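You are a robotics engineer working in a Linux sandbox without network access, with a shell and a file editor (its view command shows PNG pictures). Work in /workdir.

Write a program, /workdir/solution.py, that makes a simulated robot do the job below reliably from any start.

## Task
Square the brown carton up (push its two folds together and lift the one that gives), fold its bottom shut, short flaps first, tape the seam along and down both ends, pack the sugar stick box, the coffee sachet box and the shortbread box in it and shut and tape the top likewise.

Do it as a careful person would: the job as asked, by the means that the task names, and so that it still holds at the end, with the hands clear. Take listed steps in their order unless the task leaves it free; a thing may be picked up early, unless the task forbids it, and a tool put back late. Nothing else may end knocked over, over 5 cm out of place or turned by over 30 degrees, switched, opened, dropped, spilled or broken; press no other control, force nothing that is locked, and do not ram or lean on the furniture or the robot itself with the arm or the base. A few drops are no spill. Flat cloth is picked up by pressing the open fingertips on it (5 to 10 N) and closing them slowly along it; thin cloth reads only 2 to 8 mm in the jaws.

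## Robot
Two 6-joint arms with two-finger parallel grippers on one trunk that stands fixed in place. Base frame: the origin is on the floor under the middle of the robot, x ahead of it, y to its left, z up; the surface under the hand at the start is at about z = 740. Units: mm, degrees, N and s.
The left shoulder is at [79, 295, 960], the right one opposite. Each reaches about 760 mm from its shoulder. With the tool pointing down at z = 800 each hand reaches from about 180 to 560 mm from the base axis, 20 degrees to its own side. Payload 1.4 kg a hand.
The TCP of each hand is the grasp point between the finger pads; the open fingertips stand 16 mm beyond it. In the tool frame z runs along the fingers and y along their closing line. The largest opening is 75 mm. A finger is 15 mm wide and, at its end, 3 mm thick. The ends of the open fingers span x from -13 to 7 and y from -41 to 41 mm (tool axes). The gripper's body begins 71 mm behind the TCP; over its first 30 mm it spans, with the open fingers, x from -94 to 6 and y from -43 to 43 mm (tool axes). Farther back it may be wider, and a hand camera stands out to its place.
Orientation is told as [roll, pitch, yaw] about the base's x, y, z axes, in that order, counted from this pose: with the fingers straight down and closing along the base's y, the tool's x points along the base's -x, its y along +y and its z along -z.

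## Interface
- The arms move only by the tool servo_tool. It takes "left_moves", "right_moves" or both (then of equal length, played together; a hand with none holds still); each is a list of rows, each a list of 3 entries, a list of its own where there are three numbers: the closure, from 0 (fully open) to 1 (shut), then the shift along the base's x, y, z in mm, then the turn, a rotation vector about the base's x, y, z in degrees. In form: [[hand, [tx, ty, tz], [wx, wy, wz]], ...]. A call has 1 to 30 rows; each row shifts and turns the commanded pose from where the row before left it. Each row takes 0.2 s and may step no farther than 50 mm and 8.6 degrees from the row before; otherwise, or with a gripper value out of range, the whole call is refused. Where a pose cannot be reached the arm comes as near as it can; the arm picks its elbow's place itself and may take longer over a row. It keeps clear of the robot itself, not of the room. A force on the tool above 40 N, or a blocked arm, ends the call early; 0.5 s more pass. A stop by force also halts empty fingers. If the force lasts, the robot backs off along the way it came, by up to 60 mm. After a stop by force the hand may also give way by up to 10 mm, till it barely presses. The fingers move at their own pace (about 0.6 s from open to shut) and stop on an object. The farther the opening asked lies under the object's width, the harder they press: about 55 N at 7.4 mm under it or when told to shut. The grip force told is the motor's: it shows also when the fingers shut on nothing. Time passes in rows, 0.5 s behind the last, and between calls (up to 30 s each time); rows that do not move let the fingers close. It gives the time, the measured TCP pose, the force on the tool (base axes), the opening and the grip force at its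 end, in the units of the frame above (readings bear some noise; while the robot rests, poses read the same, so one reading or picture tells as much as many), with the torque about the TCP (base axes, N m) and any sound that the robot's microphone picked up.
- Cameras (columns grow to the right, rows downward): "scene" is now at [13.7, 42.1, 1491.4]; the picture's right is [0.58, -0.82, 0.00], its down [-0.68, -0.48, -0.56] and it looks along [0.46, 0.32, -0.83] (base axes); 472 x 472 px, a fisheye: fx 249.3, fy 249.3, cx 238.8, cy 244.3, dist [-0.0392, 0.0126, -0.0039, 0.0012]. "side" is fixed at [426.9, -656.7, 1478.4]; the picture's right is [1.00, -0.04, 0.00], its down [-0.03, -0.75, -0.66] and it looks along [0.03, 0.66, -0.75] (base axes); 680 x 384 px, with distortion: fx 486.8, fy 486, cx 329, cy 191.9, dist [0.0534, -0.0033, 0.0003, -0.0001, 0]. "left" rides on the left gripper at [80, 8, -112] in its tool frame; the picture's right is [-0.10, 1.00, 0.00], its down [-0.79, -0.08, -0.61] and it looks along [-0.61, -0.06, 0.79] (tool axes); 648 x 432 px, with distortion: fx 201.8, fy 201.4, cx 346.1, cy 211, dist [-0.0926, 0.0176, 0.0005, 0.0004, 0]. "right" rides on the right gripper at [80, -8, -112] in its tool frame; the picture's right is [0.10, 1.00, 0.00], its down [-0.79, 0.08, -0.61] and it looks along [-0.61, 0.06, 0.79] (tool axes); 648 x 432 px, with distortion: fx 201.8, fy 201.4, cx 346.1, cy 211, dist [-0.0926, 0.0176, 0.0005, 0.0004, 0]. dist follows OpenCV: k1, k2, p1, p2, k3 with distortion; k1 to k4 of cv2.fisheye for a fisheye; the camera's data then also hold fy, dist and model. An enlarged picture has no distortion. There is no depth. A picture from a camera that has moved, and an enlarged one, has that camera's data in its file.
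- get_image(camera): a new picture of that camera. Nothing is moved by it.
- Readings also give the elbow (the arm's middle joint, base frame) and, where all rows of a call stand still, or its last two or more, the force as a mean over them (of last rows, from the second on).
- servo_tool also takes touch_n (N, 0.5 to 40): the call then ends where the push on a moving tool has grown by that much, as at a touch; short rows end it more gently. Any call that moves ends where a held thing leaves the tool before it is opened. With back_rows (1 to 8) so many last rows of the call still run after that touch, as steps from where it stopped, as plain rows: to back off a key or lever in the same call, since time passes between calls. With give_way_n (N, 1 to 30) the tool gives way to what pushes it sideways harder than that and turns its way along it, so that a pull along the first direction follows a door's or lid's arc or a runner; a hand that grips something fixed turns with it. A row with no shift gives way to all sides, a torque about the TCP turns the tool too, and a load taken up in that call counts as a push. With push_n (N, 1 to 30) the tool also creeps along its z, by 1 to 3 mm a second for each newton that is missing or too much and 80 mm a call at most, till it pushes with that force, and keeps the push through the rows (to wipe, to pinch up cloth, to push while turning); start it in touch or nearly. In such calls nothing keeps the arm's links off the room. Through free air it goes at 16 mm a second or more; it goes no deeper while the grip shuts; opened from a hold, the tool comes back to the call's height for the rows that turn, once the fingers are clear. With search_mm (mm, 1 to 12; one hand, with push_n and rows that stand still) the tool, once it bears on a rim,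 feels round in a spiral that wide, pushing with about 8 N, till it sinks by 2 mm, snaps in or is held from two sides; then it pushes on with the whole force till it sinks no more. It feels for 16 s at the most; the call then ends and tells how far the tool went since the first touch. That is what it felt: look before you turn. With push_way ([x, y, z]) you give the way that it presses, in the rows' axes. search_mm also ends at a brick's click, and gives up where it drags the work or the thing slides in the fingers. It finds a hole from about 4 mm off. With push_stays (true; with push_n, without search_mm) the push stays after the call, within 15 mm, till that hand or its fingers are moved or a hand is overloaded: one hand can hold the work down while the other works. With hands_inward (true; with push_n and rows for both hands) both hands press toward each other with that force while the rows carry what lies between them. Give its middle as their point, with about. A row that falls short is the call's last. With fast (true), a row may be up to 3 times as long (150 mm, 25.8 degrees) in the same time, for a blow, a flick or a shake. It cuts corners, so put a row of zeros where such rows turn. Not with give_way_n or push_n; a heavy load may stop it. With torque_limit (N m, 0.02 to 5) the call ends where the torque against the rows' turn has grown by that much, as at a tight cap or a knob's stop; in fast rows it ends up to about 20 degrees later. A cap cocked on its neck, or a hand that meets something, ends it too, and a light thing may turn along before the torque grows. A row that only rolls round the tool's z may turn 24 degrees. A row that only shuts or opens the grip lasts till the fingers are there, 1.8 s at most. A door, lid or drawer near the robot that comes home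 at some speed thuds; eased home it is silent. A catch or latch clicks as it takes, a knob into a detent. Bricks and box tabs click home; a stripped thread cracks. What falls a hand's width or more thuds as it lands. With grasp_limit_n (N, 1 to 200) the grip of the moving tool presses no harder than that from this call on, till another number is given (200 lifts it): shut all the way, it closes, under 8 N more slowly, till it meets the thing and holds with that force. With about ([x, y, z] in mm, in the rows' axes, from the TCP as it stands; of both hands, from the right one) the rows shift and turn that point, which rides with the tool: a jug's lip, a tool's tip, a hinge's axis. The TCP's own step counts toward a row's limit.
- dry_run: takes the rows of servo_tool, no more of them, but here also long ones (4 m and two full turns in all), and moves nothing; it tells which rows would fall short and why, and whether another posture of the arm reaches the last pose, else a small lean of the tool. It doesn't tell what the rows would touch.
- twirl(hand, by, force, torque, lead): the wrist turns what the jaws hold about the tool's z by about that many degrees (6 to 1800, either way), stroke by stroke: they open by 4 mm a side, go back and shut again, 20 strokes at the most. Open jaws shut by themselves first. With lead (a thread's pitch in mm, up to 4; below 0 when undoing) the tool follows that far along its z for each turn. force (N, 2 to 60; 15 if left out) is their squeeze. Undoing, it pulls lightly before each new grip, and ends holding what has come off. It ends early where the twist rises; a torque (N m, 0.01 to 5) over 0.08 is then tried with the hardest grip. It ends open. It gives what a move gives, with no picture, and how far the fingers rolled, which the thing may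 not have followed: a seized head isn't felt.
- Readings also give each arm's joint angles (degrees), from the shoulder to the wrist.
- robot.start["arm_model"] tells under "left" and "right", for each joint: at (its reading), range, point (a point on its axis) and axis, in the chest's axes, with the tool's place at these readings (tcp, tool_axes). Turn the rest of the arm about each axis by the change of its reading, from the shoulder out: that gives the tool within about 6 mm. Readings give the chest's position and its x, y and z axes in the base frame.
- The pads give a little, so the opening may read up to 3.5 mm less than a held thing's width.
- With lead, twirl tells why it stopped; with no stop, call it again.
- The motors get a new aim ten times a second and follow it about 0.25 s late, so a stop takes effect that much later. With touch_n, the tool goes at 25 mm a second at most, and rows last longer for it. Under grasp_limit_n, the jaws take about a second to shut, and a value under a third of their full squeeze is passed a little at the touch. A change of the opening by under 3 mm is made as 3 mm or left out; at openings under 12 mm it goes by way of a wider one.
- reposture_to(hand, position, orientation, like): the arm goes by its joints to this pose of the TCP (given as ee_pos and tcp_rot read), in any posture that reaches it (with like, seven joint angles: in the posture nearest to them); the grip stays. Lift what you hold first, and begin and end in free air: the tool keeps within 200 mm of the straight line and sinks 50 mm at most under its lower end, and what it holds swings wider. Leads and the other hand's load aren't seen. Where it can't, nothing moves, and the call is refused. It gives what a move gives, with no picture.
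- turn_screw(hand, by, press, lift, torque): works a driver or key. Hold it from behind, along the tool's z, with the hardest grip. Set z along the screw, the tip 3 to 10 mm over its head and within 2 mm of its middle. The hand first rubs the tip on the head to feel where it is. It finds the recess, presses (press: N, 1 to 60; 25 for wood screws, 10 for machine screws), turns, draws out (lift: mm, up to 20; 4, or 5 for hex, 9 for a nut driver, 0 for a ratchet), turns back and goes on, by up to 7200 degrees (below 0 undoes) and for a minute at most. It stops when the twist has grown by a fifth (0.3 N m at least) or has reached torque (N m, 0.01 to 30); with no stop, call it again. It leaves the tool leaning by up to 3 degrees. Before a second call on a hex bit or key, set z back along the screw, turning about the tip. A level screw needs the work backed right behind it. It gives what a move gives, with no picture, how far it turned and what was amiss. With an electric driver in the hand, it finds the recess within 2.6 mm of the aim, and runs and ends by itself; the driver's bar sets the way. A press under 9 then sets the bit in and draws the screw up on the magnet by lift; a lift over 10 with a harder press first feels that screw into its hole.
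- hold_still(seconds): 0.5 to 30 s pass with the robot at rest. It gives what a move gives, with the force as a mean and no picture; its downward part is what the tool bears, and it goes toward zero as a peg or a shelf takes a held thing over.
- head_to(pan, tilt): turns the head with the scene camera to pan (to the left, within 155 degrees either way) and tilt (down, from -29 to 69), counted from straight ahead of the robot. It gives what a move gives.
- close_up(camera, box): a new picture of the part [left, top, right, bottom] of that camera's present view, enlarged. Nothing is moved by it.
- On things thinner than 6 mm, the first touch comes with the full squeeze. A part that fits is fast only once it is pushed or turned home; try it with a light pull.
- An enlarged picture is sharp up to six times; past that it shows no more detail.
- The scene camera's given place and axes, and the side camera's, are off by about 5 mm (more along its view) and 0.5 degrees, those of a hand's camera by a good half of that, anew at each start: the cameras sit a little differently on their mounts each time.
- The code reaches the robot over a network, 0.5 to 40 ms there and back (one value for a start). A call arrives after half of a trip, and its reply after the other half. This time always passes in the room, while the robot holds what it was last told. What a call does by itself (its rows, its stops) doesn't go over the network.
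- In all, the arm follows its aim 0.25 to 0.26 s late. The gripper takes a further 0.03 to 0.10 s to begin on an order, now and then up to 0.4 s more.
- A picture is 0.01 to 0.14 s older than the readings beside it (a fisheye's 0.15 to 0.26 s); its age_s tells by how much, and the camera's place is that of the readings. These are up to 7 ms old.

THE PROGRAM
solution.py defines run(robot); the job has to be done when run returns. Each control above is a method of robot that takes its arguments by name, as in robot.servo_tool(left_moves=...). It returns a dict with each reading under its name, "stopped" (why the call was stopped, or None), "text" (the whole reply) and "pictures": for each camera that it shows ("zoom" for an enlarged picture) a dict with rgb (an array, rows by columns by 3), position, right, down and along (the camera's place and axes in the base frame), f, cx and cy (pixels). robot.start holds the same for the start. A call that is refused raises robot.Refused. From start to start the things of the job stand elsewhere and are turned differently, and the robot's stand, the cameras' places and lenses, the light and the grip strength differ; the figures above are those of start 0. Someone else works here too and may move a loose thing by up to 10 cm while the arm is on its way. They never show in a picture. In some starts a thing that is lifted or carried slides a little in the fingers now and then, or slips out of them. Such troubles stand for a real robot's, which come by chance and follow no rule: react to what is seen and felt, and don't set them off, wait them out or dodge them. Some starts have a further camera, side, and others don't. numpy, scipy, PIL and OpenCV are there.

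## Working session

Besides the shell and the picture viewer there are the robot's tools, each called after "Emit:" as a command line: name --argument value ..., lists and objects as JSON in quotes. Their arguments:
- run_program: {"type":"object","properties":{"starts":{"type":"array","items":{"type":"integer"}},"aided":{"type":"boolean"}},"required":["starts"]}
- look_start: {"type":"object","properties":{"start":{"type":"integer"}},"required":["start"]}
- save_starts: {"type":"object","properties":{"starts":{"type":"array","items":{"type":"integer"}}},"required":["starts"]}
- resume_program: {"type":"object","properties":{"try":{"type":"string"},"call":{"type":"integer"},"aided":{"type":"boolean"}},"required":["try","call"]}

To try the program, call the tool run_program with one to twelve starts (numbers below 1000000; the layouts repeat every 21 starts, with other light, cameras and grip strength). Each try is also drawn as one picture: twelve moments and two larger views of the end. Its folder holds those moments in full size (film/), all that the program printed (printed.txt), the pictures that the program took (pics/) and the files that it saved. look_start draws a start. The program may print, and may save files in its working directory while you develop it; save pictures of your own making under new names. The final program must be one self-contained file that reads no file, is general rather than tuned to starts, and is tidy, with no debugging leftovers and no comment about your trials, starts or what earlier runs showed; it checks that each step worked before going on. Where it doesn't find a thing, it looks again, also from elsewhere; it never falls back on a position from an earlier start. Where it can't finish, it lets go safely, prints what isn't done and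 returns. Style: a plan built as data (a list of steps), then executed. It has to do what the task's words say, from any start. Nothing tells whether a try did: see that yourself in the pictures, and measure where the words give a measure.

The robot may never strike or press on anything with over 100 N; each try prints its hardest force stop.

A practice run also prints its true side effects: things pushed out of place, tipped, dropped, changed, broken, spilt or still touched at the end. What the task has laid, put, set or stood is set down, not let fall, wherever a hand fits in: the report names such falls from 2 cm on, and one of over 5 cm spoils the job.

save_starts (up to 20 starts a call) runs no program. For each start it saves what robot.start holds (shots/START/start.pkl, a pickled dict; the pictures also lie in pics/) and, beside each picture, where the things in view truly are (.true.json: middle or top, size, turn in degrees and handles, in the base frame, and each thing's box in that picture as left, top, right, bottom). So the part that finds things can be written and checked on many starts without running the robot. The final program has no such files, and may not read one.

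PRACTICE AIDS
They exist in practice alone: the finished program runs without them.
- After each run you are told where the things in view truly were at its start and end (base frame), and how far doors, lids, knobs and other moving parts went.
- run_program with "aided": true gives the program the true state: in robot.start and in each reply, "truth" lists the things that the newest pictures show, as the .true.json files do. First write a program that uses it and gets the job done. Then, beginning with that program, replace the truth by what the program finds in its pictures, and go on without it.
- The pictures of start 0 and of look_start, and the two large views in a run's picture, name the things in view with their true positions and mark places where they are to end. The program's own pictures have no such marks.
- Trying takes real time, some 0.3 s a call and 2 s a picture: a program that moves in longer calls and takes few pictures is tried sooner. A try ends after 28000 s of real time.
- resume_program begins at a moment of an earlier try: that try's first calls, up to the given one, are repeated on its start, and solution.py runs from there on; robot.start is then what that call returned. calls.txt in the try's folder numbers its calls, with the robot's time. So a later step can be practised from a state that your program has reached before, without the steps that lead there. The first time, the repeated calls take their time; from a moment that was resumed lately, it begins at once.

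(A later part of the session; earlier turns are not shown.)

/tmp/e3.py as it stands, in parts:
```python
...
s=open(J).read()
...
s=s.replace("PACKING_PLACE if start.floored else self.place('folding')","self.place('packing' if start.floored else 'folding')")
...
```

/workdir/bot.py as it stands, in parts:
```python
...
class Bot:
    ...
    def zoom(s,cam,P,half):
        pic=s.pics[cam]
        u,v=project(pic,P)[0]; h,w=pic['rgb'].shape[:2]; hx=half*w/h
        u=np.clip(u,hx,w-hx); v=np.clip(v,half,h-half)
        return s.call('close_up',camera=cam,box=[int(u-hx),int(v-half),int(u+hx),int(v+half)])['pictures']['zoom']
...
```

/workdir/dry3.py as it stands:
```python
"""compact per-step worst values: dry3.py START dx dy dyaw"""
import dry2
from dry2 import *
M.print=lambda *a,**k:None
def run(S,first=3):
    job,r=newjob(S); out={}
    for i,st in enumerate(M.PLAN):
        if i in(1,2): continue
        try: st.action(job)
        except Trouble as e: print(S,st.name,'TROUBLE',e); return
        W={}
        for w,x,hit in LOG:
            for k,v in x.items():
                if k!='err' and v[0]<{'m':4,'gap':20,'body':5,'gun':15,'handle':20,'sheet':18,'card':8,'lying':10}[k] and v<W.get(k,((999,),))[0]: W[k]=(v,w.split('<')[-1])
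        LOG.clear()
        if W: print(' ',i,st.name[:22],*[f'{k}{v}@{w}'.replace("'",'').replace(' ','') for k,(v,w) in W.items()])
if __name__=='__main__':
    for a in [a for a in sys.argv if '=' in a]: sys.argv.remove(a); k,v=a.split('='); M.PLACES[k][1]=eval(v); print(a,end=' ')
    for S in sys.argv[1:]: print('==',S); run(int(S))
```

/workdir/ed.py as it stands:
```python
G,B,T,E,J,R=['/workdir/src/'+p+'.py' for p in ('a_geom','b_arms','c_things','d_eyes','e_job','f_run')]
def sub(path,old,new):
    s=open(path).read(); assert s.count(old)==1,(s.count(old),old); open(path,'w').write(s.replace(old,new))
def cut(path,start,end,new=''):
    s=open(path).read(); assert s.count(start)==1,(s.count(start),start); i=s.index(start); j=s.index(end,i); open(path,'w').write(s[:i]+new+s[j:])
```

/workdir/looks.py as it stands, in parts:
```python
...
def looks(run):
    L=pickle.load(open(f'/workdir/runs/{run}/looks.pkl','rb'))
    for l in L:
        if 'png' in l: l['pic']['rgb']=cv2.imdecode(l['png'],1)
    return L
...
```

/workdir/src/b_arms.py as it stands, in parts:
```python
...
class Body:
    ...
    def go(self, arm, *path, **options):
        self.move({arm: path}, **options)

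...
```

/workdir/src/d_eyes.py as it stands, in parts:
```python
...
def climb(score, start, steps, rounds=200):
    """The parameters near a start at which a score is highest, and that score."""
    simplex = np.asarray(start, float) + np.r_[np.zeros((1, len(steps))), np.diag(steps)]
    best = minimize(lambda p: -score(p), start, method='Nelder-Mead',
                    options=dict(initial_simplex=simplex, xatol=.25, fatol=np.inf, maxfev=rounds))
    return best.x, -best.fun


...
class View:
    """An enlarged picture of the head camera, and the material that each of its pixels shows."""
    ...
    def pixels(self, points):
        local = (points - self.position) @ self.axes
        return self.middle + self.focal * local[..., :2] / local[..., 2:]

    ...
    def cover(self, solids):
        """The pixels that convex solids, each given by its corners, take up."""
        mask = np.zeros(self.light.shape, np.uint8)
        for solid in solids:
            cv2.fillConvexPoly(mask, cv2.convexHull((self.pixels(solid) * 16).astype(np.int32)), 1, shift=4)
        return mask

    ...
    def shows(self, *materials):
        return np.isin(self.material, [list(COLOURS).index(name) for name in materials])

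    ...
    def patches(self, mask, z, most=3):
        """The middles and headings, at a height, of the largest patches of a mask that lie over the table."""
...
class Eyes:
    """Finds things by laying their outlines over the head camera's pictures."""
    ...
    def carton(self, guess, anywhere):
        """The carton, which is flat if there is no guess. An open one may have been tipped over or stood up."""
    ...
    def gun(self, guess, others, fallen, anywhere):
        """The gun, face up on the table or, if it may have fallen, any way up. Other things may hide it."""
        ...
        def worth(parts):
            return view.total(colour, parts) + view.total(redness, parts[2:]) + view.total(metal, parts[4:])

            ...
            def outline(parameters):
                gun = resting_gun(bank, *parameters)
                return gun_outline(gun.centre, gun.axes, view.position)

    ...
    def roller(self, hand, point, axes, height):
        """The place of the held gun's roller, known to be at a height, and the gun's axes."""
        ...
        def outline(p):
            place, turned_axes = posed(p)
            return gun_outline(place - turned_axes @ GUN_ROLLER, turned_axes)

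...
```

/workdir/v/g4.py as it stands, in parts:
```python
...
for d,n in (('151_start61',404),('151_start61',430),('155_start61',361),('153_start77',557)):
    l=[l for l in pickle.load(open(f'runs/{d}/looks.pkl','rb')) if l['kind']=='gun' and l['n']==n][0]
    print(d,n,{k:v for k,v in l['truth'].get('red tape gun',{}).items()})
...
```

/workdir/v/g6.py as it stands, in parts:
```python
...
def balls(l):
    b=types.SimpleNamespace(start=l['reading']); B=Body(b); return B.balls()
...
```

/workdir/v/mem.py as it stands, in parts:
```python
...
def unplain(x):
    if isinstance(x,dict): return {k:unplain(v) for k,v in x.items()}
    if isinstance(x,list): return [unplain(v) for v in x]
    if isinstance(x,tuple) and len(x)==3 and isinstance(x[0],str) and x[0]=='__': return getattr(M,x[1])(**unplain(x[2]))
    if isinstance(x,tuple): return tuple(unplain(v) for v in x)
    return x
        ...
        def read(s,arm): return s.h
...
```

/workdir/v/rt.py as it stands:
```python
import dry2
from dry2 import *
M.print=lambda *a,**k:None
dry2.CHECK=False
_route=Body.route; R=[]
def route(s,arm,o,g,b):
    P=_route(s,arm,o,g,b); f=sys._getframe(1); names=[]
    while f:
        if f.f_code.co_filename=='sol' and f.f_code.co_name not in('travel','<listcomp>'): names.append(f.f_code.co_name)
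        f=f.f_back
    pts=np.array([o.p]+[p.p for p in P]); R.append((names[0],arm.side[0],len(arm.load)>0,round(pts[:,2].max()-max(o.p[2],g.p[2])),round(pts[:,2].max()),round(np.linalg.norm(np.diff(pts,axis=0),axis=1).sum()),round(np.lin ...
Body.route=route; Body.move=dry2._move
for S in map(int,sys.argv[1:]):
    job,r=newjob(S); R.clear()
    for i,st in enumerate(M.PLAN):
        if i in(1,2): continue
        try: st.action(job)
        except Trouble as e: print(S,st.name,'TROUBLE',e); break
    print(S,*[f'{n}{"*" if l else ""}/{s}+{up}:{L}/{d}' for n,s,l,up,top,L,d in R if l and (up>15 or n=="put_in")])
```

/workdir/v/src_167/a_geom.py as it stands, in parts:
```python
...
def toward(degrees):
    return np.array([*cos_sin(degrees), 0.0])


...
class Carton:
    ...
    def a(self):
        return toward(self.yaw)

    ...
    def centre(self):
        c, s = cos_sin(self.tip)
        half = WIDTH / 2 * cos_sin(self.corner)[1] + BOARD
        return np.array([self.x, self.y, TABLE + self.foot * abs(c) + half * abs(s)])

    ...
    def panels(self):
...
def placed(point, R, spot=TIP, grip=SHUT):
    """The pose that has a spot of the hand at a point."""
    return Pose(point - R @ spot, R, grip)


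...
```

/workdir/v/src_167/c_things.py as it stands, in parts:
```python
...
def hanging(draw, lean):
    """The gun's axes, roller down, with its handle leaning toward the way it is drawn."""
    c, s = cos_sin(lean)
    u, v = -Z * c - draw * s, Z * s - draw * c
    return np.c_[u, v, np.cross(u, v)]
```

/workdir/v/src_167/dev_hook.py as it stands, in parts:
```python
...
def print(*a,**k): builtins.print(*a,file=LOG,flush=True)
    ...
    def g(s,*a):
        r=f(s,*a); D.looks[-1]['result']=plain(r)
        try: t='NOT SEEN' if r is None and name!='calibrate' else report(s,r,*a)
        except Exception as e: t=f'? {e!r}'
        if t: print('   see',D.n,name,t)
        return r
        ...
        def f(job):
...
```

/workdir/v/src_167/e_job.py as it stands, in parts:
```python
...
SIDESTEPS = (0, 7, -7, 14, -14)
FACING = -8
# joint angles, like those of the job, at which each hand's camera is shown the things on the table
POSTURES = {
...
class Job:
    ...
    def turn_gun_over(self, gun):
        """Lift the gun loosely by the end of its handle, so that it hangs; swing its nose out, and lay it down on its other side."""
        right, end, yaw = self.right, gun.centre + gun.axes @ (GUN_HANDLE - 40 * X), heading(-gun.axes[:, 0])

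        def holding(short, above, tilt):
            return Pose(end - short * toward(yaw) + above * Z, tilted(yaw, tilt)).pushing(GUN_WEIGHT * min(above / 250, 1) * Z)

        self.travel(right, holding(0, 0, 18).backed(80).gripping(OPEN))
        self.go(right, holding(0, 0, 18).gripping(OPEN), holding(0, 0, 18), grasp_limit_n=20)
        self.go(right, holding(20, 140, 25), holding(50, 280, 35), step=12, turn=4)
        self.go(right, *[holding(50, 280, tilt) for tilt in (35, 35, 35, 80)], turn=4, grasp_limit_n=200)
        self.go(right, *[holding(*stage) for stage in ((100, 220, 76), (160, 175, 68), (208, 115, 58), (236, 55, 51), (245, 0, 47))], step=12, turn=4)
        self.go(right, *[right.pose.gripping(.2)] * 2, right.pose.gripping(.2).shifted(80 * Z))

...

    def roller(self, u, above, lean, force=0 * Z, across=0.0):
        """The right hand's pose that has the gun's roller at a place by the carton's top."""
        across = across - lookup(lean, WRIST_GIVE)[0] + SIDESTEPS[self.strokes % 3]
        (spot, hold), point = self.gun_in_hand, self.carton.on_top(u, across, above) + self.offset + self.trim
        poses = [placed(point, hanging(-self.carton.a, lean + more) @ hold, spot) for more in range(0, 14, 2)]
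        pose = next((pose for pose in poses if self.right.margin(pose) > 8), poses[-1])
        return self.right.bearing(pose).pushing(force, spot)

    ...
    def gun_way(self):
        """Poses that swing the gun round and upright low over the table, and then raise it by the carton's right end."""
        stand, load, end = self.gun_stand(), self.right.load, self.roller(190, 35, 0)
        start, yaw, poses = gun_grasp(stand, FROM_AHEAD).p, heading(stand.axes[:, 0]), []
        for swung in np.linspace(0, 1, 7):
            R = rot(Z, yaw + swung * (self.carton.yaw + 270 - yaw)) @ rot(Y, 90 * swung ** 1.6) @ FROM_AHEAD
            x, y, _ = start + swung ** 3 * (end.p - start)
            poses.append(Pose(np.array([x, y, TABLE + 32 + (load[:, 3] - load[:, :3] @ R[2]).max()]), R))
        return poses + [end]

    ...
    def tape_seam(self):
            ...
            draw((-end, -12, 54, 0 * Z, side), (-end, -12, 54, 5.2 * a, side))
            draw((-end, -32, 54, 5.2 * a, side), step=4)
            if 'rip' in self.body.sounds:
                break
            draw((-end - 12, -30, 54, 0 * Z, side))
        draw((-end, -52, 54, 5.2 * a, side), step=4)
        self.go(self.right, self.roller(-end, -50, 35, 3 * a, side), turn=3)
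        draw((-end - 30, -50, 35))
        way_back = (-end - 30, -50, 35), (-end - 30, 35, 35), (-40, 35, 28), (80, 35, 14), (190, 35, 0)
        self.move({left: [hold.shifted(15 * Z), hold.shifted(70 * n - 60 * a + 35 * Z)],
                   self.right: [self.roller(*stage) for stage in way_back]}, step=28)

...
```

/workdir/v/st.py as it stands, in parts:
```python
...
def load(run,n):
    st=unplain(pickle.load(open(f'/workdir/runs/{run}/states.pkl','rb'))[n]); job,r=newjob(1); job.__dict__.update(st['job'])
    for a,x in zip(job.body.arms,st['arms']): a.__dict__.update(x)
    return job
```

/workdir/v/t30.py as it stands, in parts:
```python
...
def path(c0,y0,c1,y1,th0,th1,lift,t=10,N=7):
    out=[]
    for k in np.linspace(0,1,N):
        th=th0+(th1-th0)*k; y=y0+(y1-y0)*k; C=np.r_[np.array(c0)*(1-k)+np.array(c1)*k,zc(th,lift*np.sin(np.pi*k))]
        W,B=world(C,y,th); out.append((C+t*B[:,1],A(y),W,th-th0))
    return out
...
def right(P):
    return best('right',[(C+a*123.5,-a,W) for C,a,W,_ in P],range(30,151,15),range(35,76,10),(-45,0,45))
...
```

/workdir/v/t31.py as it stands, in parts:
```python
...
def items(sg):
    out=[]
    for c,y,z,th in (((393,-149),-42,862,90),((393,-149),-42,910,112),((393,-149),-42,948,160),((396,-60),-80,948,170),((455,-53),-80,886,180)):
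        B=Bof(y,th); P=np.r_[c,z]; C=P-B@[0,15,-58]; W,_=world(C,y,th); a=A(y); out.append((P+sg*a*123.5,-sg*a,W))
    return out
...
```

```bash
cd /workdir; for d in runs/169_*; do grep "DROP\|FAIL\|real\|Error\|line " $d/log.txt | cut -c1-130 | sed "s/^/${d#*start} /; s/ l90.*//"; done
```

```text
0 DROP (190, 0, 38, 0) [ 588. -202.] [ 537. -178. 1092.] yaw -38.0 tilt 88 STALE carton (398,-61) yaw -37
0 DROP (175, -80, 0, -60) [ 540. -245.] [ 606. -436.  769.] yaw 54.0 tilt 0 carton (438,-77) yaw -34
0 DROP (190, -20, 25, -45) [ 582. -202.] [ 619. -390.  821.] yaw 45.0 tilt 52 STALE carton (432,-72) yaw -34
0 DROP (190, 0, 25, 0) [ 589. -179.] [ 569. -177. 1097.] yaw -38.0 tilt 89 STALE carton (408,-55) yaw -36
0 DROP (190, 0, 0, -55) [ 599. -186.] [ 691. -325.  769.] yaw 79.0 tilt 0 STALE carton (444,-80) yaw -34
0 DROP (190, 0, 38, 0) [ 601. -186.] [ 555. -166. 1091.] yaw -35.0 tilt 89 STALE carton (390,-44) yaw -35
0 DROP (175, -80, 0, -60) [ 543. -243.] [ 584. -377.  769.] yaw 78.0 tilt 0 carton (438,-76) yaw -34
0 DROP (190, -20, 25, -45) [ 582. -201.] [ 514. -349.  767.] yaw 90.0 tilt 176 carton (413,-60) yaw -39
1 DROP (190, 0, 25, 0) [ 601. -192.] [ 724. -221.  769.] yaw 105.0 tilt 0 STALE carton (384,-48) yaw -36
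1    FAIL the tape gun cannot be taken where it is [ 615. -302.  769.] yaw 134.0 tilt 0 STALE
1 DROP (190, 0, 0, -55) [ 604. -186.] [ 698. -279.  769.] yaw 97.0 tilt 0 STALE carton (446,-82) yaw -33
1 DROP (190, 0, 38, 0) [ 605. -186.] [ 719. -285.  789.] yaw 98.0 tilt 90 STALE carton (392,-44) yaw -34
1    FAIL stopped in row 22 (right hand): the arm was blocked; the commanded pose is now the measured one [ 484. -535.  830.] yaw -3
1 DROP (175, -80, 0, -60) [ 547. -244.] [ 617. -433.  769.] yaw 70.0 tilt 0 carton (440,-78) yaw -33
1 DROP (190, -20, 25, -45) [ 587. -201.] [ 617. -370.  789.] yaw 94.0 tilt 90 carton (432,-72) yaw -32
1 DROP (190, 0, 25, 0) [ 593. -174.] [ 724. -369.  792.] yaw 79.0 tilt 88 STALE carton (344,-14) yaw -32
1    FAIL stopped in row 23 (right hand): the arm was blocked; the commanded pose is now the measured one [ 452. -554.  832.] yaw -5
1    FAIL the tape gun is not to be seen [ 475. -542.  827.] yaw -69.0 tilt 90
1    FAIL the tape gun is not to be seen [ 475. -542.  827.] yaw -69.0 tilt 90
10 FAILED see that the bottom is taped: 30 mm of the seam are bare | 324 (440,-92) yaw -35
10 FAILED see that the bottom is taped: 10 mm of the seam are bare | 438 (452,-96) yaw -33
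10 DROP (190, -20, 25, -45) [ 605. -215.] [ 711. -362.  812.] yaw 92.0 tilt 55 STALE carton (432,-82) yaw -29
10 DROP (190, 0, 25, 0) [ 597. -176.] [ 753. -262.  791.] yaw 95.0 tilt 48 STALE carton (344,-28) yaw -29
10    FAIL the right hand has not got the gun [ 641. -294.  769.] yaw 154.0 tilt 0
10 DROP (190, 0, 0, -55) [ 596. -189.] [ 570. -320.  827.] yaw 109.0 tilt 90 carton (438,-78) yaw -35
10 DROP (190, 0, 38, 0) [ 586. -183.] [ 538. -156. 1087.] yaw -39.0 tilt 87 STALE carton (373,-28) yaw -38
10 DROP (175, -80, 0, -60) [ 538. -244.] [ 644. -396.  769.] yaw 71.0 tilt 0 STALE carton (436,-76) yaw -34
10 DROP (190, -20, 25, -45) [ 581. -202.] [ 714. -260.  769.] yaw 105.0 tilt 0 STALE carton (414,-56) yaw -32
10 DROP (190, 0, 25, 0) [ 596. -188.] [ 680. -288.  790.] yaw 43.0 tilt 44 STALE carton (340,-7) yaw -35
10 DROP (190, 0, 0, -55) [ 596. -185.] [ 685. -360.  769.] yaw 82.0 tilt 0 STALE carton (436,-81) yaw -33
12 DROP (190, 0, 25, 0) [ 601. -192.] [ 591. -188. 1100.] yaw -38.0 tilt 88 STALE carton (388,-40) yaw -31
12 DROP (190, 0, 0, -55) [ 599. -188.] [ 726. -429.  789.] yaw 117.0 tilt 90 STALE carton (443,-82) yaw -34
12    FAIL the right hand has not got the gun [ 584. -404.  769.] yaw 125.0 tilt 0
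12 DROP (190, 0, 38, 0) [ 599. -188.] [ 559. -164. 1094.] yaw -36.0 tilt 88 STALE carton (372,-34) yaw -41
12 DROP (175, -80, 0, -60) [ 545. -245.] [ 619. -387.  769.] yaw 80.0 tilt 0 carton (436,-78) yaw -33
12 DROP (190, -20, 25, -45) [ 583. -201.] [ 676. -365.  773.] yaw 57.0 tilt 3 STALE carton (430,-74) yaw -33
12 DROP (190, 0, 25, 0) [ 589. -177.] [ 574. -175. 1101.] yaw -37.0 tilt 88 STALE carton (392,-50) yaw -37
12 DROP (190, 0, 0, -55) [ 602. -186.] [ 710. -342.  769.] yaw 84.0 tilt 0 STALE carton (444,-82) yaw -33
12 DROP (190, 0, 38, 0) [ 603. -185.] [ 728. -209.  769.] yaw 92.0 tilt 0 STALE carton (378,-38) yaw -35
12    FAIL the right hand has not got the gun [ 643. -330.  769.] yaw 108.0 tilt 0
3 DROP (190, 0, 0, -55) [ 599. -190.] [ 620. -476.  767.] yaw 100.0 tilt 176 carton (436,-80) yaw -33
3    FAIL stopped in row 27 (right hand): the arm was blocked; the commanded pose is now the measured one [ 479. -554.  828.] yaw -3
3 DROP (190, 0, 38, 0) [ 597. -181.] [ 554. -161. 1091.] yaw -30.0 tilt 90 STALE carton (375,-43) yaw -37
3    FAIL stopped in row 28 (right hand): the arm was blocked; the commanded pose is now the measured one [ 470. -562.  830.] yaw -5
3 DROP (175, -80, 0, -60) [ 542. -244.] [ 578. -481.  789.] yaw 73.0 tilt 90 carton (432,-72) yaw -34
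3 DROP (190, -20, 25, -45) [ 574. -200.] [ 523. -414.  767.] yaw 75.0 tilt 176 carton (422,-64) yaw -33
3    FAIL stopped in row 28 (right hand): the arm was blocked; the commanded pose is now the measured one [ 487. -452.  789.] yaw 1.
3 DROP (190, 0, 25, 0) [ 581. -168.] [ 565. -162. 1107.] yaw -34.0 tilt 89 STALE carton (344,-3) yaw -33
3    FAIL the right hand has not got the gun [ 644. -269.  769.] yaw 180.0 tilt 0
3    FAIL the right hand has not got the gun [ 621. -313.  769.] yaw -177.0 tilt 0
3 DROP (190, 0, 0, -55) [ 602. -181.] [ 489. -241.  767.] yaw 38.0 tilt 176 carton (415,-64) yaw -31
3    FAIL stopped in row 29 (right hand): the arm was blocked; the commanded pose is now the measured one [ 454. -573.  830.] yaw -5
3    FAIL the tape gun is not to be seen [ 479. -566.  827.] yaw -77.0 tilt 90
3    FAIL the tape gun is not to be seen [ 479. -566.  827.] yaw -77.0 tilt 90
6 DROP (190, 0, 38, 0) [ 598. -192.] [ 698. -295.  767.] yaw 178.0 tilt 176 STALE carton (366,-26) yaw -39
6 DROP (175, -80, 0, -60) [ 545. -244.] [ 658. -378.  769.] yaw 101.0 tilt 0 STALE carton (442,-82) yaw -34
6 DROP (190, -20, 25, -45) [ 591. -203.] [ 556. -300.  789.] yaw 71.0 tilt 90 carton (412,-58) yaw -26
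6 DROP (190, 0, 25, 0) [ 598. -188.] [ 582. -174. 1103.] yaw -34.0 tilt 90 STALE carton (401,-51) yaw -32
6 DROP (190, 0, 0, -55) [ 599. -186.] [ 747. -222.  769.] yaw 116.0 tilt 0 STALE carton (434,-76) yaw -32
6 DROP (190, 0, 38, 0) [ 599. -176.] [ 560. -149. 1088.] yaw -34.0 tilt 88 STALE carton (371,-32) yaw -32
6 DROP (175, -80, 0, -60) [ 543. -242.] [ 602. -453.  789.] yaw 111.0 tilt 90 carton (438,-78) yaw -34
6 DROP (190, -20, 25, -45) [ 589. -200.] [ 667. -363.  774.] yaw 56.0 tilt 5 STALE carton (432,-73) yaw -32
```

```bash
cd /workdir; grep -n "stop\|!!" runs/169_start[13]/log.txt | cut -c1-120; grep "FAILED\|^ *!!" runs/169_start10/log.txt | cut -c1-150; n=$(grep -m1 "^  stop" runs/169_start3/log.txt | awk '{print $2}'); awk -v a=$((n-7)) -v b=$((n+6)) '$1>=a && $1<=b {r="";t=""; for(i=1;i<=NF;i++) {if($i ~ /^r\[/) r=$i; if($i ~ /^red\[/) t=$i; if($i ~ /heard/) t=t" "$(i+1)}; print $1,$2,$3,r,t}' runs/169_start3/track.txt; python3 - <<'E'
from PIL import Image
import glob
ims=[Image.open(sorted(glob.glob(f'/workdir/runs/{r}/pics/*zoom.png'),key=lambda s:int(s.split('/')[-1].split('_')[0]))[k]).convert('RGB') for r,k in(('169_start1',-2),('169_start3',-2))]
W=Image.new('RGB',(960,480))
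for i,m in enumerate(ims): m.thumbnail((480,480)); W.paste(m,(480*i,0))
W.save('/workdir/v/a.png')
E
```

```text
runs/169_start1/log.txt:72:  stop 489 stopped in row 30 (right hand): the arm was blocked; the commanded pose is now the
runs/169_start1/log.txt:73:  stop 490 stopped in row 22 (right hand): the arm was blocked; the commanded pose is now the
runs/169_start1/log.txt:74:  !! 490 ['turn_gun_over:1843', 'move_gun:1859'] stopped in row 22 (right hand): the arm was 
runs/169_start1/log.txt:75:   FAIL stopped in row 22 (right hand): the arm was blocked; the commanded pose is now the me
runs/169_start1/log.txt:105:  stop 649 stopped in row 30 (right hand): the arm was blocked; the commanded pose is now th
runs/169_start1/log.txt:106:  stop 650 stopped in row 23 (right hand): the arm was blocked; the commanded pose is now th
runs/169_start1/log.txt:107:  !! 650 ['turn_gun_over:1843', 'move_gun:1859'] stopped in row 23 (right hand): the arm was
runs/169_start1/log.txt:108:   FAIL stopped in row 23 (right hand): the arm was blocked; the commanded pose is now the m
runs/169_start3/log.txt:55:  stop 410 stopped in row 30 (right hand): the arm was blocked; the commanded pose is now the
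runs/169_start3/log.txt:56:  stop 411 stopped in row 27 (right hand): the arm was blocked; the commanded pose is now the
runs/169_start3/log.txt:57:  !! 411 ['turn_gun_over:1843', 'move_gun:1859'] stopped in row 27 (right hand): the arm was 
runs/169_start3/log.txt:58:   FAIL stopped in row 27 (right hand): the arm was blocked; the commanded pose is now the me
runs/169_start3/log.txt:74:  stop 478 stopped in row 30 (right hand): the arm was blocked; the commanded pose is now the
runs/169_start3/log.txt:75:  stop 479 stopped in row 28 (right hand): the arm was blocked; the commanded pose is now the
runs/169_start3/log.txt:76:  !! 479 ['turn_gun_over:1843', 'move_gun:1859'] stopped in row 28 (right hand): the arm was 
runs/169_start3/log.txt:77:   FAIL stopped in row 28 (right hand): the arm was blocked; the commanded pose is now the me
runs/169_start3/log.txt:96:  stop 585 stopped in row 30 (right hand): the arm was blocked; the commanded pose is now the
runs/169_start3/log.txt:97:  stop 586 stopped in row 28 (right hand): the arm was blocked; the commanded pose is now the
runs/169_start3/log.txt:98:  !! 586 ['turn_gun_over:1843', 'move_gun:1859'] stopped in row 28 (right hand): the arm was 
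runs/169_start3/log.txt:99:   FAIL stopped in row 28 (right hand): the arm was blocked; the commanded pose is now the me
runs/169_start3/log.txt:136:  stop 777 stopped in row 30 (right hand): the arm was blocked; the commanded pose is now th
runs/169_start3/log.txt:137:  stop 778 stopped in row 29 (right hand): the arm was blocked; the commanded pose is now th
runs/169_start3/log.txt:138:  !! 778 ['turn_gun_over:1843', 'move_gun:1859'] stopped in row 29 (right hand): the arm was
runs/169_start3/log.txt:139:   FAIL stopped in row 29 (right hand): the arm was blocked; the commanded pose is now the m
FAILED see that the bottom is taped: 30 mm of the seam are bare | 324 (440,-92) yaw -35 l90 r90 f90 b90
FAILED see that the bottom is taped: 10 mm of the seam are bare | 438 (452,-96) yaw -33 l90 r90 f90 b90
403 close look<look<gun r[263,-520,978]75 red[421,-389,767]-174
404 close look<look<gun r[263,-520,978]75 red[421,-389,767]-174
405 close look<look<gun r[263,-520,978]75 red[421,-389,767]-174
406 servo travel<travel<turn_gun_over r[523,-389,847]75 red[421,-389,767]-174
407 servo turn_gun_over<move_gun<lay_gun_ready r[550,-386,769]22 red[421,-387,767]-171
408 servo turn_gun_over<move_gun<lay_gun_ready r[505,-391,1048]22 red[461,-381,913]-173
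409 servo turn_gun_over<move_gun<lay_gun_ready r[500,-394,1037]22 red[544,-367,911]12
410 servo turn_gun_over<move_gun<lay_gun_ready r[403,-484,939]22 red[456,-540,832]-49
411 servo turn_gun_over<move_gun<lay_gun_ready r[405,-501,924]22 red[479,-554,828]-39
412 close look<look<gunstate r[405,-501,924]22 red[479,-554,828]-39
413 servo let_go<experiment r[338,-491,926]38 red[408,-620,769]-12
414 servo let_go<experiment r[337,-492,926]38 red[408,-620,769]-12
415 servo travel<travel<park r[337,-492,926]38 red[408,-620,769]-12
416 repos stay<anchor<travel r[337,-492,926]38 red[408,-620,769]-12
```

View /workdir/v/a.png

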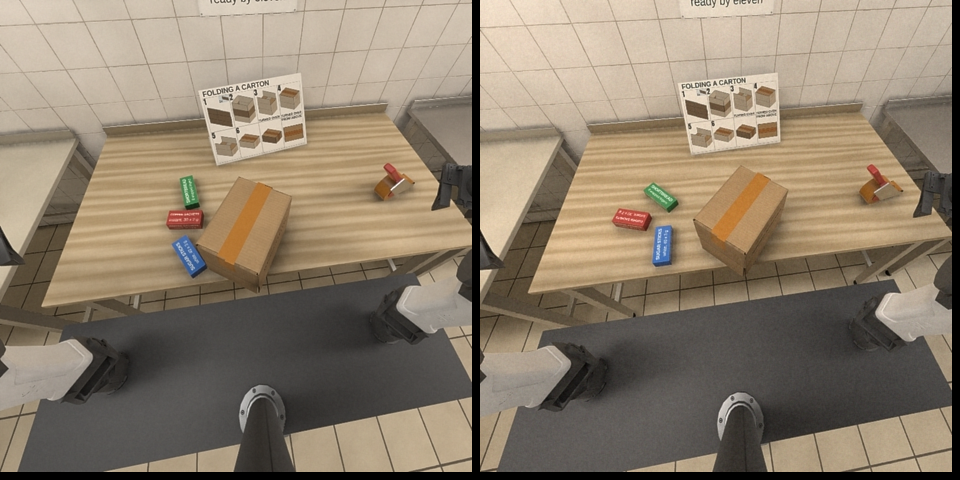

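```bash
cd /workdir; for s in 0 1 3 6 10 12; do echo "== $s"; grep "servo turn_gun_over" runs/169_start$s/track.txt | head -5 | awk '{r="";t=""; for(i=1;i<=NF;i++) {if($i ~ /^r\[/) r=$i; if($i ~ /^red\[/) t=$i}; printf "%s %s | ", r,t} END {print ""}'; done; python3 - <<'E'
import pickle,glob
for s in (0,1,3,6,10,12):
    L=pickle.load(open(f'/workdir/runs/169_start{s}/looks.pkl','rb')); print(s,max(l['reading'].get('right_finger_force',0) for l in L))
E
sed -n '/^13 #/,/^16 #/p' runs/169_start10/log.txt | grep -v "see \|bend\|push" | cut -c1-200 | head -30
```

```text
== 0
r[539,-398,767]22 red[413,-399,767]-174 | r[496,-406,1046]22 red[458,-400,919]-173 | r[488,-406,1035]22 red[543,-382,919]10 | r[327,-454,834]22 red[457,-432,803]4 | r[314,-449,780]22 red[449,-421,776]5 | 
== 1
r[554,-389,769]22 red[425,-393,767]-172 | r[509,-395,1048]22 red[463,-389,912]-171 | r[503,-396,1039]22 red[554,-371,909]10 | r[399,-480,941]22 red[480,-522,832]-37 | r[396,-493,934]22 red[484,-536,830]-35 | 
== 3
r[550,-386,769]22 red[421,-387,767]-171 | r[505,-391,1048]22 red[461,-381,913]-173 | r[500,-394,1037]22 red[544,-367,911]12 | r[403,-484,939]22 red[456,-540,832]-49 | r[405,-501,924]22 red[479,-554,828]-39 | 
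== 6
r[548,-396,772]22 red[414,-395,767]-172 | r[501,-405,1047]22 red[470,-391,903]-170 | r[494,-405,1037]22 red[564,-373,911]10 | r[326,-452,823]22 red[473,-416,796]6 | r[318,-452,784]22 red[467,-414,778]7 | 
== 10
r[543,-390,769]22 red[418,-393,767]-172 | r[496,-400,1048]22 red[455,-394,917]-170 | r[490,-399,1039]22 red[550,-370,914]11 | r[318,-451,808]22 red[464,-409,787]6 | r[314,-448,784]22 red[461,-406,775]7 | 
== 12
r[543,-399,771]22 red[414,-405,767]-173 | r[500,-410,1048]22 red[467,-403,899]-170 | r[493,-408,1038]22 red[567,-381,905]9 | r[333,-464,843]22 red[490,-437,800]4 | r[323,-458,791]22 red[485,-424,777]6 | 
0 55.1
1 57.5
3 58.4
6 58.1
10 51.3
12 55.4
13 #270 t=530 take the tape gun to the bottom: (437,-88) yaw -36 l90 r90 f90 b90  
14 #310 t=613 tape the bottom: (440,-92) yaw -35 l90 r90 f90 b90  r snap
15 #318 t=635 lay the tape gun beside the bottom: (440,-92) yaw -35 l90 r90 f90 b90  
   tint [19. 19. 19. 19. 19. 19. 19. 18. 19. 19. 18. 18. 19. 18. 18. 19. 18. 18. 19. 19. 19. 19. 20. 18. 10.  0. -0. -0.]
   tint [15. 15. 17. 17.]
8 #333 t=653 lay the tape gun ready: (440,-92) yaw -35 l90 r90 f90 b90  
15 #334 t=653 bring the carton back into place: (440,-92) yaw -35 l90 r90 f90 b90  
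   tips -0.3 -0.8
12 #357 t=688 hold the bottom shut: (443,-89) yaw -35 l90 r90 f90 b90  
13 #371 t=721 take the tape gun to the bottom: (444,-89) yaw -35 l90 r90 f90 b90  
14 #424 t=820 tape the bottom: (452,-96) yaw -33 l90 r90 f90 b90  rr snap
15 #432 t=843 lay the tape gun beside the bottom: (452,-96) yaw -33 l90 r90 f90 b90  
   tint [19. 19. 19. 19. 19. 19. 19. 19. 18. 18. 18. 19. 18. 18. 18. 19. 18. 19. 19. 19. 18. 19. 20. 18. 16. 15. 12.  1.]
   tint [15. 15. 16. 17.]
8 #447 t=862 lay the tape gun ready: (452,-96) yaw -33 l90 r90 f90 b90  
15 #448 t=862 bring the carton back into place: (452,-96) yaw -33 l90 r90 f90 b90  
   tips -0.6 -1.2
12 #471 t=897 hold the bottom shut: (454,-94) yaw -33 l90 r90 f90 b90  
13 #485 t=929 take the tape gun to the bottom: (455,-94) yaw -33 l90 r90 f90 b90  
14 #518 t=1001 tape the bottom: (455,-98) yaw -32 l90 r90 f90 b90  rrr snap
15 #526 t=1023 lay the tape gun beside the bottom: (455,-98) yaw -32 l90 r90 f90 b90  
   tint [19. 19. 19. 19. 19. 19. 19. 19. 19. 18. 18. 18. 18. 19. 18. 18. 18. 19. 19. 19. 19. 19. 20. 18. 15. 15. 15. 15.]
   tint [16. 16. 16. 17.]
```

```bash
cd /workdir; python3 - <<'E'
from ed import *
sub(J,"""    def roller(self, u, above, lean, force=0 * Z, across=0.0):
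        \"\"\"The right hand's pose that has the gun's roller at a place by the carton's top.\"\"\"
""","""    def roller(self, u, above, lean, force=0 * Z, across=0.0, swung=0.0):
        \"\"\"The right hand's pose that has the gun's roller at a place by the carton's top, and its roll swung some share of the way to its perch.\"\"\"
""")
sub(J,"""        poses = [placed(point, hanging(-self.carton.a, lean + more) @ hold, spot) for more in range(0, 14, 2)]
""","""        draw = -toward(self.carton.yaw + swung * (ROLL_HEADING - self.carton.yaw))
        poses = [placed(point, hanging(draw, lean + more) @ hold, spot) for more in range(0, 14, 2)]
""")
sub(J,"self.right.load, self.roller(190, 35, 0)","self.right.load, self.roller(*PERCH)")
sub(J,"(self.carton.yaw + 270 - yaw)","(ROLL_HEADING + 270 - yaw)")
sub(J,"(-40, 35, 28), (80, 35, 14), (190, 35, 0)","(-40, 35, 28, 0 * Z, -5, .3), (80, 35, 14, 0 * Z, -35, .75), PERCH")
sub(J,"""FACING = -8
""","""# the upright gun is raised and lowered by the carton's corner, its roll facing along the table so that a fall leaves it within reach
PERCH, ROLL_HEADING = (180, 35, 0, 0 * Z, -85, 1), -95
FACING = -8
""")
sub(J,"""holding(20, 140, 25), holding(50, 280, 35), step""","""holding(10, 140, 25), holding(30, 280, 35), step""")
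sub(J,"""[holding(50, 280, tilt) for""","""[holding(30, 280, tilt) for""")
sub(J,"""        self.go(right, *[holding(*stage) for stage in ((100, 220, 76), (160, 175, 68), (208, 115, 58), (236, 55, 51), (245, 0, 47))], step=12, turn=4)
""","""        arc = (48, 240, 80), (90, 226, 76), (145, 190, 69), (195, 135, 61), (230, 69, 54), (247, 0, 47)
        self.go(right, *[holding(*stage) for stage in arc], step=12, turn=4)
""")
E
(python3 -c "import sys; sys.path.insert(0,'/workdir'); exec(open('v/rt.py').read())" 17 0 6 2>&1 | sed 's/put_in[^ ]* *//g' | grep -v "carry\|drag") & python3 dry3.py 0 17 | grep "==\|tape\|TROU"; wait; cat v/g7.py; grep "look<look<gun" runs/169_start1/track.txt | tail -12 | cut -d' ' -f1 | tr '\n' ' '; grep "look<look<gun" runs/169_start3/track.txt | tail -12 | cut -d' ' -f1 | tr '\n' ' '
```

```text
17 
0 
6 
== 0
== 17
  8 lay the tape gun ready sheet(16,right)@move_gun:1864
  31 put the tape gun back sheet(16,right)@move_gun:1864
import sys; A=sys.argv[1:]; sys.argv=sys.argv[:1]
exec(open('/workdir/v/g6.py').read())
ims=[]
for a in A:
    d,n=a.split(':'); L=pickle.load(open(glob.glob(f'runs/{d}*/looks.pkl')[0],'rb')); c=Carton(440,-92,-34,flaps=dict.fromkeys(SIDES,90.))
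    for l in L:
        if l['kind']=='carton' and l.get('result'): c=unplain(l['result'])
        if l['kind']=='gun' and l['n']==int(n): break
    l['pic']['rgb']=cv2.imdecode(l['png'],1); v=View(l['pic'],l['mount'],l['wood'],balls(l))
    e=Eyes(None); e.look=lambda p:v; g=e.gun(unplain(l['guess']),c.panels(),True,l['anywhere'])
    im=l['pic']['rgb'][...,::-1].copy(); im[v.shows('orange')]=(0,200,255); im[v.shows('red')]=(0,0,255)
    cv2.polylines(im,[cv2.convexHull(v.pixels(np.concatenate([p.points() for p in c.panels()])).astype(np.int32))],1,(255,0,0))
    if g:
        for s in gun_outline(g.centre,g.axes,v.position): cv2.polylines(im,[cv2.convexHull(v.pixels(s).astype(np.int32))],1,(0,255,0))
    cv2.putText(im,a,(3,14),0,.5,(0,0,0)); ims.append(im)
while len(ims)%3: ims.append(0*im)
cv2.imwrite('v/a.png',np.vstack([np.hstack(ims[i:i+3]) for i in range(0,len(ims),3)]))
644 651 659 662 665 670 673 679 682 685 690 693 772 779 787 790 793 798 801 807 810 813 818 821 
```

```bash
cd /workdir; cat v/g6.py | head -30; python3 -c "import sys; sys.path.insert(0,'/workdir'); exec(open('v/g7.py').read())" 169_start1:659 169_start1:662 169_start3:790 2>&1 | tail -5
```

```text
exec(open('/workdir/v/fl2.py').read().split('out=[]')[0])
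import time
globals().update({k:v for k,v in M.__dict__.items() if not k.startswith('__')})
def balls(l):
    b=types.SimpleNamespace(start=l['reading']); B=Body(b); return B.balls()
for f in sorted(sum([glob.glob(f'runs/{p}*/looks.pkl') for p in sys.argv[1:]],[])):
    d=f.split('/')[1]; L=pickle.load(open(f,'rb')); c=None; Gd={}; row=[]; errs=[]
    for l in L:
        if l['kind']=='carton' and l.get('result'): c=unplain(l['result'])
        if l['kind']=='goods' and l.get('result'): Gd={k:unplain(x) for k,x in l['result'].items()}
        if not any(x['kind']=='goods' for x in L): Gd.update({k:on_table(*x['centre'][:2],x['yaw'],GOODS[k]) for k,x in l['truth'].items() if k in GOODS})
        if 'pack the short' in l['step']: Gd={}
        if l['kind']!='gun': continue
        t=l['truth'].get('red tape gun')
        if c is None: c=Carton(440,-92,-34,flaps=dict.fromkeys(SIDES,90.))
        l['pic']['rgb']=cv2.imdecode(l['png'],1); v=View(l['pic'],l['mount'],l['wood'],balls(l)); t0=time.time()
        e=Eyes(None); e.look=lambda p:v; g=e.gun(unplain(l['guess']),c.panels()+list(Gd.values()),True,l['anywhere']); o=e.fits
        b=round(np.degrees(np.arccos(g.axes[2,2]))) if g else -1; top=max([x[0] for x in o.values()]+[1])
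        err=np.linalg.norm(g.centre-t['centre']) if t and g else -1; old=unplain(l.get('result'))
        if t and g and old and t['tilt']<5: errs.append([np.r_[x.centre[:2]-t['centre'][:2],wrapped(heading(x.axes[:,0])-t['yaw'])] for x in (g,old)])
        rival=max([o[k][0] for k in o if k]+[0])/top
        if b or err>8 or rival>.85 or (t and t['tilt']>5): print(d,l['n'],'tilt',t and t['tilt'],'->',b,'err',round(err),[(k,round(x[0]/top,2),round(x[1],2)) for k,x in o.items()],round(time.time()-t0,1))
        row.append((rival,o.get(0,(0,0))[1],time.time()-t0))
    if row: print(d,len(row),'rival',np.round(np.max(row,0)[0],2),'own',np.round(np.min(row,0)[1],2),'t',np.round(np.max(row,0)[2],1),np.sqrt(np.mean(np.square(errs),0)).round(1).tolist() if errs else '')
```

View /workdir/v/a.png

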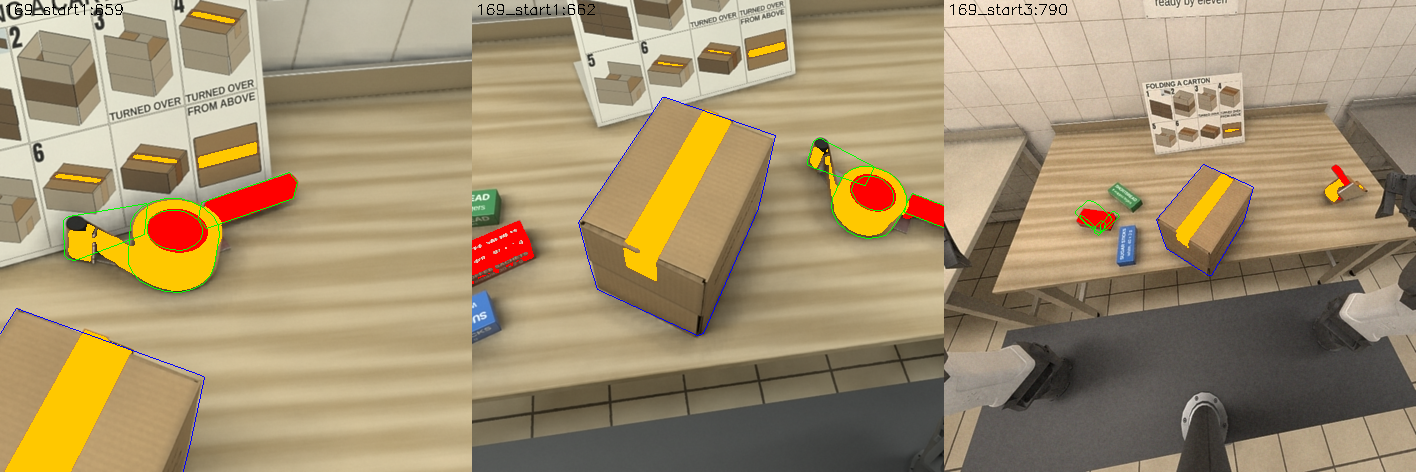

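```bash
cd /workdir; cat > v/g8.py <<'E'
import sys; A=sys.argv[1:]; sys.argv=sys.argv[:1]
exec(open('/workdir/v/g6.py').read())
ims=[]
for d in A:
    L=pickle.load(open(glob.glob(f'runs/{d}/looks.pkl')[0],'rb')); Gd={}; c=None; k=0
    for l in L:
        if l['kind']=='carton' and l.get('result'): c=unplain(l['result'])
        if l['kind']=='goods' and l.get('result'): Gd={k:unplain(x) for k,x in l['result'].items()}
        if l['kind']!='gun' or l.get('result') or k>2: continue
        k+=1; l['pic']['rgb']=cv2.imdecode(l['png'],1); v=View(l['pic'],l['mount'],l['wood'],balls(l)); rec=[]
        def fit(worth,outline,starts,steps,guess=None):
            tries=[climb(lambda p:worth(outline(p)),s,2*np.array(steps),20*len(steps)) for s in starts]
            if tries:
                b,t=climb(lambda p:worth(outline(p)),max(tries,key=lambda f:f[1])[0],steps); rec.append((b.round(),round(t),int(v.cover(outline(b)).sum()),outline(b)))
            return View.fit(v,worth,outline,starts,steps,guess)
        v.fit=fit; e=Eyes(None); e.look=lambda p:v; g=e.gun(unplain(l['guess']),c.panels()+list(Gd.values()),True,l['anywhere'])
        print(d,l['n'],l['anywhere'],[r[:3] for r in rec],g and g.centre.round(),v.patches(v.shows('orange'),785),v.patches(v.shows('red'),785))
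        im=l['pic']['rgb'][...,::-1].copy(); im[v.shows('orange')]=(0,200,255); im[v.shows('red')]=(0,0,255); im[v.hidden]=(255,0,0)
        if rec:
            for s in rec[-1][3]: cv2.polylines(im,[cv2.convexHull(v.pixels(s).astype(np.int32))],1,(0,255,0))
        u,w=v.pixels(np.array([477,-550,800.])).astype(int); ims.append(cv2.resize(np.pad(im,((60,60),(60,60),(0,0)))[w+15:w+105,u+15:u+105],(200,200),interpolation=0))
cv2.imwrite('v/a.png',np.hstack(ims))
E
python3 -c "import sys; sys.path.insert(0,'/workdir'); exec(open('v/g8.py').read())" 169_start1 169_start3 2>&1 | sed 's/array//g; s/\(\.[0-9]\)[0-9]*/\1/g' | tail -8 | cut -c1-300
```

```text
169_start1 659 False [(([1006., -324.,  149.]), 0, 4), (([ 823., -198.,  -11.]), -180, 2308), (([ 479., -553.,  111., -131.]), 2862, 5342)] [ 472. -537.  827.] [[474.4, -523.3, 19.5], [828.8, -268.1, 100.9], [513.1, -575.3, 5.8]] [[545.7, -600.6, 9.1], [447.3, -540.4, 153.7]]
169_start1 662 True [(([ 509., -576.,  139.]), -169, 1122), (([ 548., -557.,  -45.]), -108, 1136), (([ 488., -556.,  118., -132.]), 360, 743)] [ 480. -540.  827.] [[417.1, -11.0, 149.1], [474.9, -522.7, 155.4]] [[453.7, 192.1, 82.1], [546.5, -596.8, 177.0]]
169_start1 665 True [(([ 514., -576.,  133.]), -180, 1743), (([ 546., -565.,  -50.]), -122, 1737), (([ 483., -554.,  112., -131.]), 684, 1310)] [ 476. -538.  827.] [[415.7, -17.1, 148.8], [472.9, -521.9, 107.1]] [[452.5, 193.7, 82.5], [546.3, -602.8, 166.2]]
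169_start3 787 False [(([1039., -345.,  185.]), 149, 163), (([ 965., -122.,    9.]), 0, 0), (([ 479., -578.,  103., -131.]), 3868, 6010)] [ 475. -561.  827.] [[494.2, -562.1, 134.9], [566.5, -141.0, 139.4], [882.7, -252.1, 92.9]] [[557.4, -624.2, 6.0], [450.4, -561.6, 152.5]]
169_start3 790 True [(([ 521., -599.,  139.]), -134, 1079), (([ 557., -582.,  -47.]), -100, 1093), (([ 505., -563.,  -39.,  152.]), 342, 716)] [ 534. -587.  784.] [[488.5, -72.9, 140.2], [495.5, -558.3, 140.4]] [[485.9, 304.3, 70.9], [560.2, -621.1, 0.4]]
169_start3 793 True [(([ 523., -599.,  135.]), -118, 1774), (([ 556., -587.,  -47.]), -81, 1740), (([ 503., -566.,  -41.,  153.]), 666, 1174)] [ 531. -590.  785.] [[486.0, -78.3, 140.4], [495.4, -561.4, 137.6]] [[484.6, 306.9, 70.9], [558.2, -630.5, 179.9]]
```

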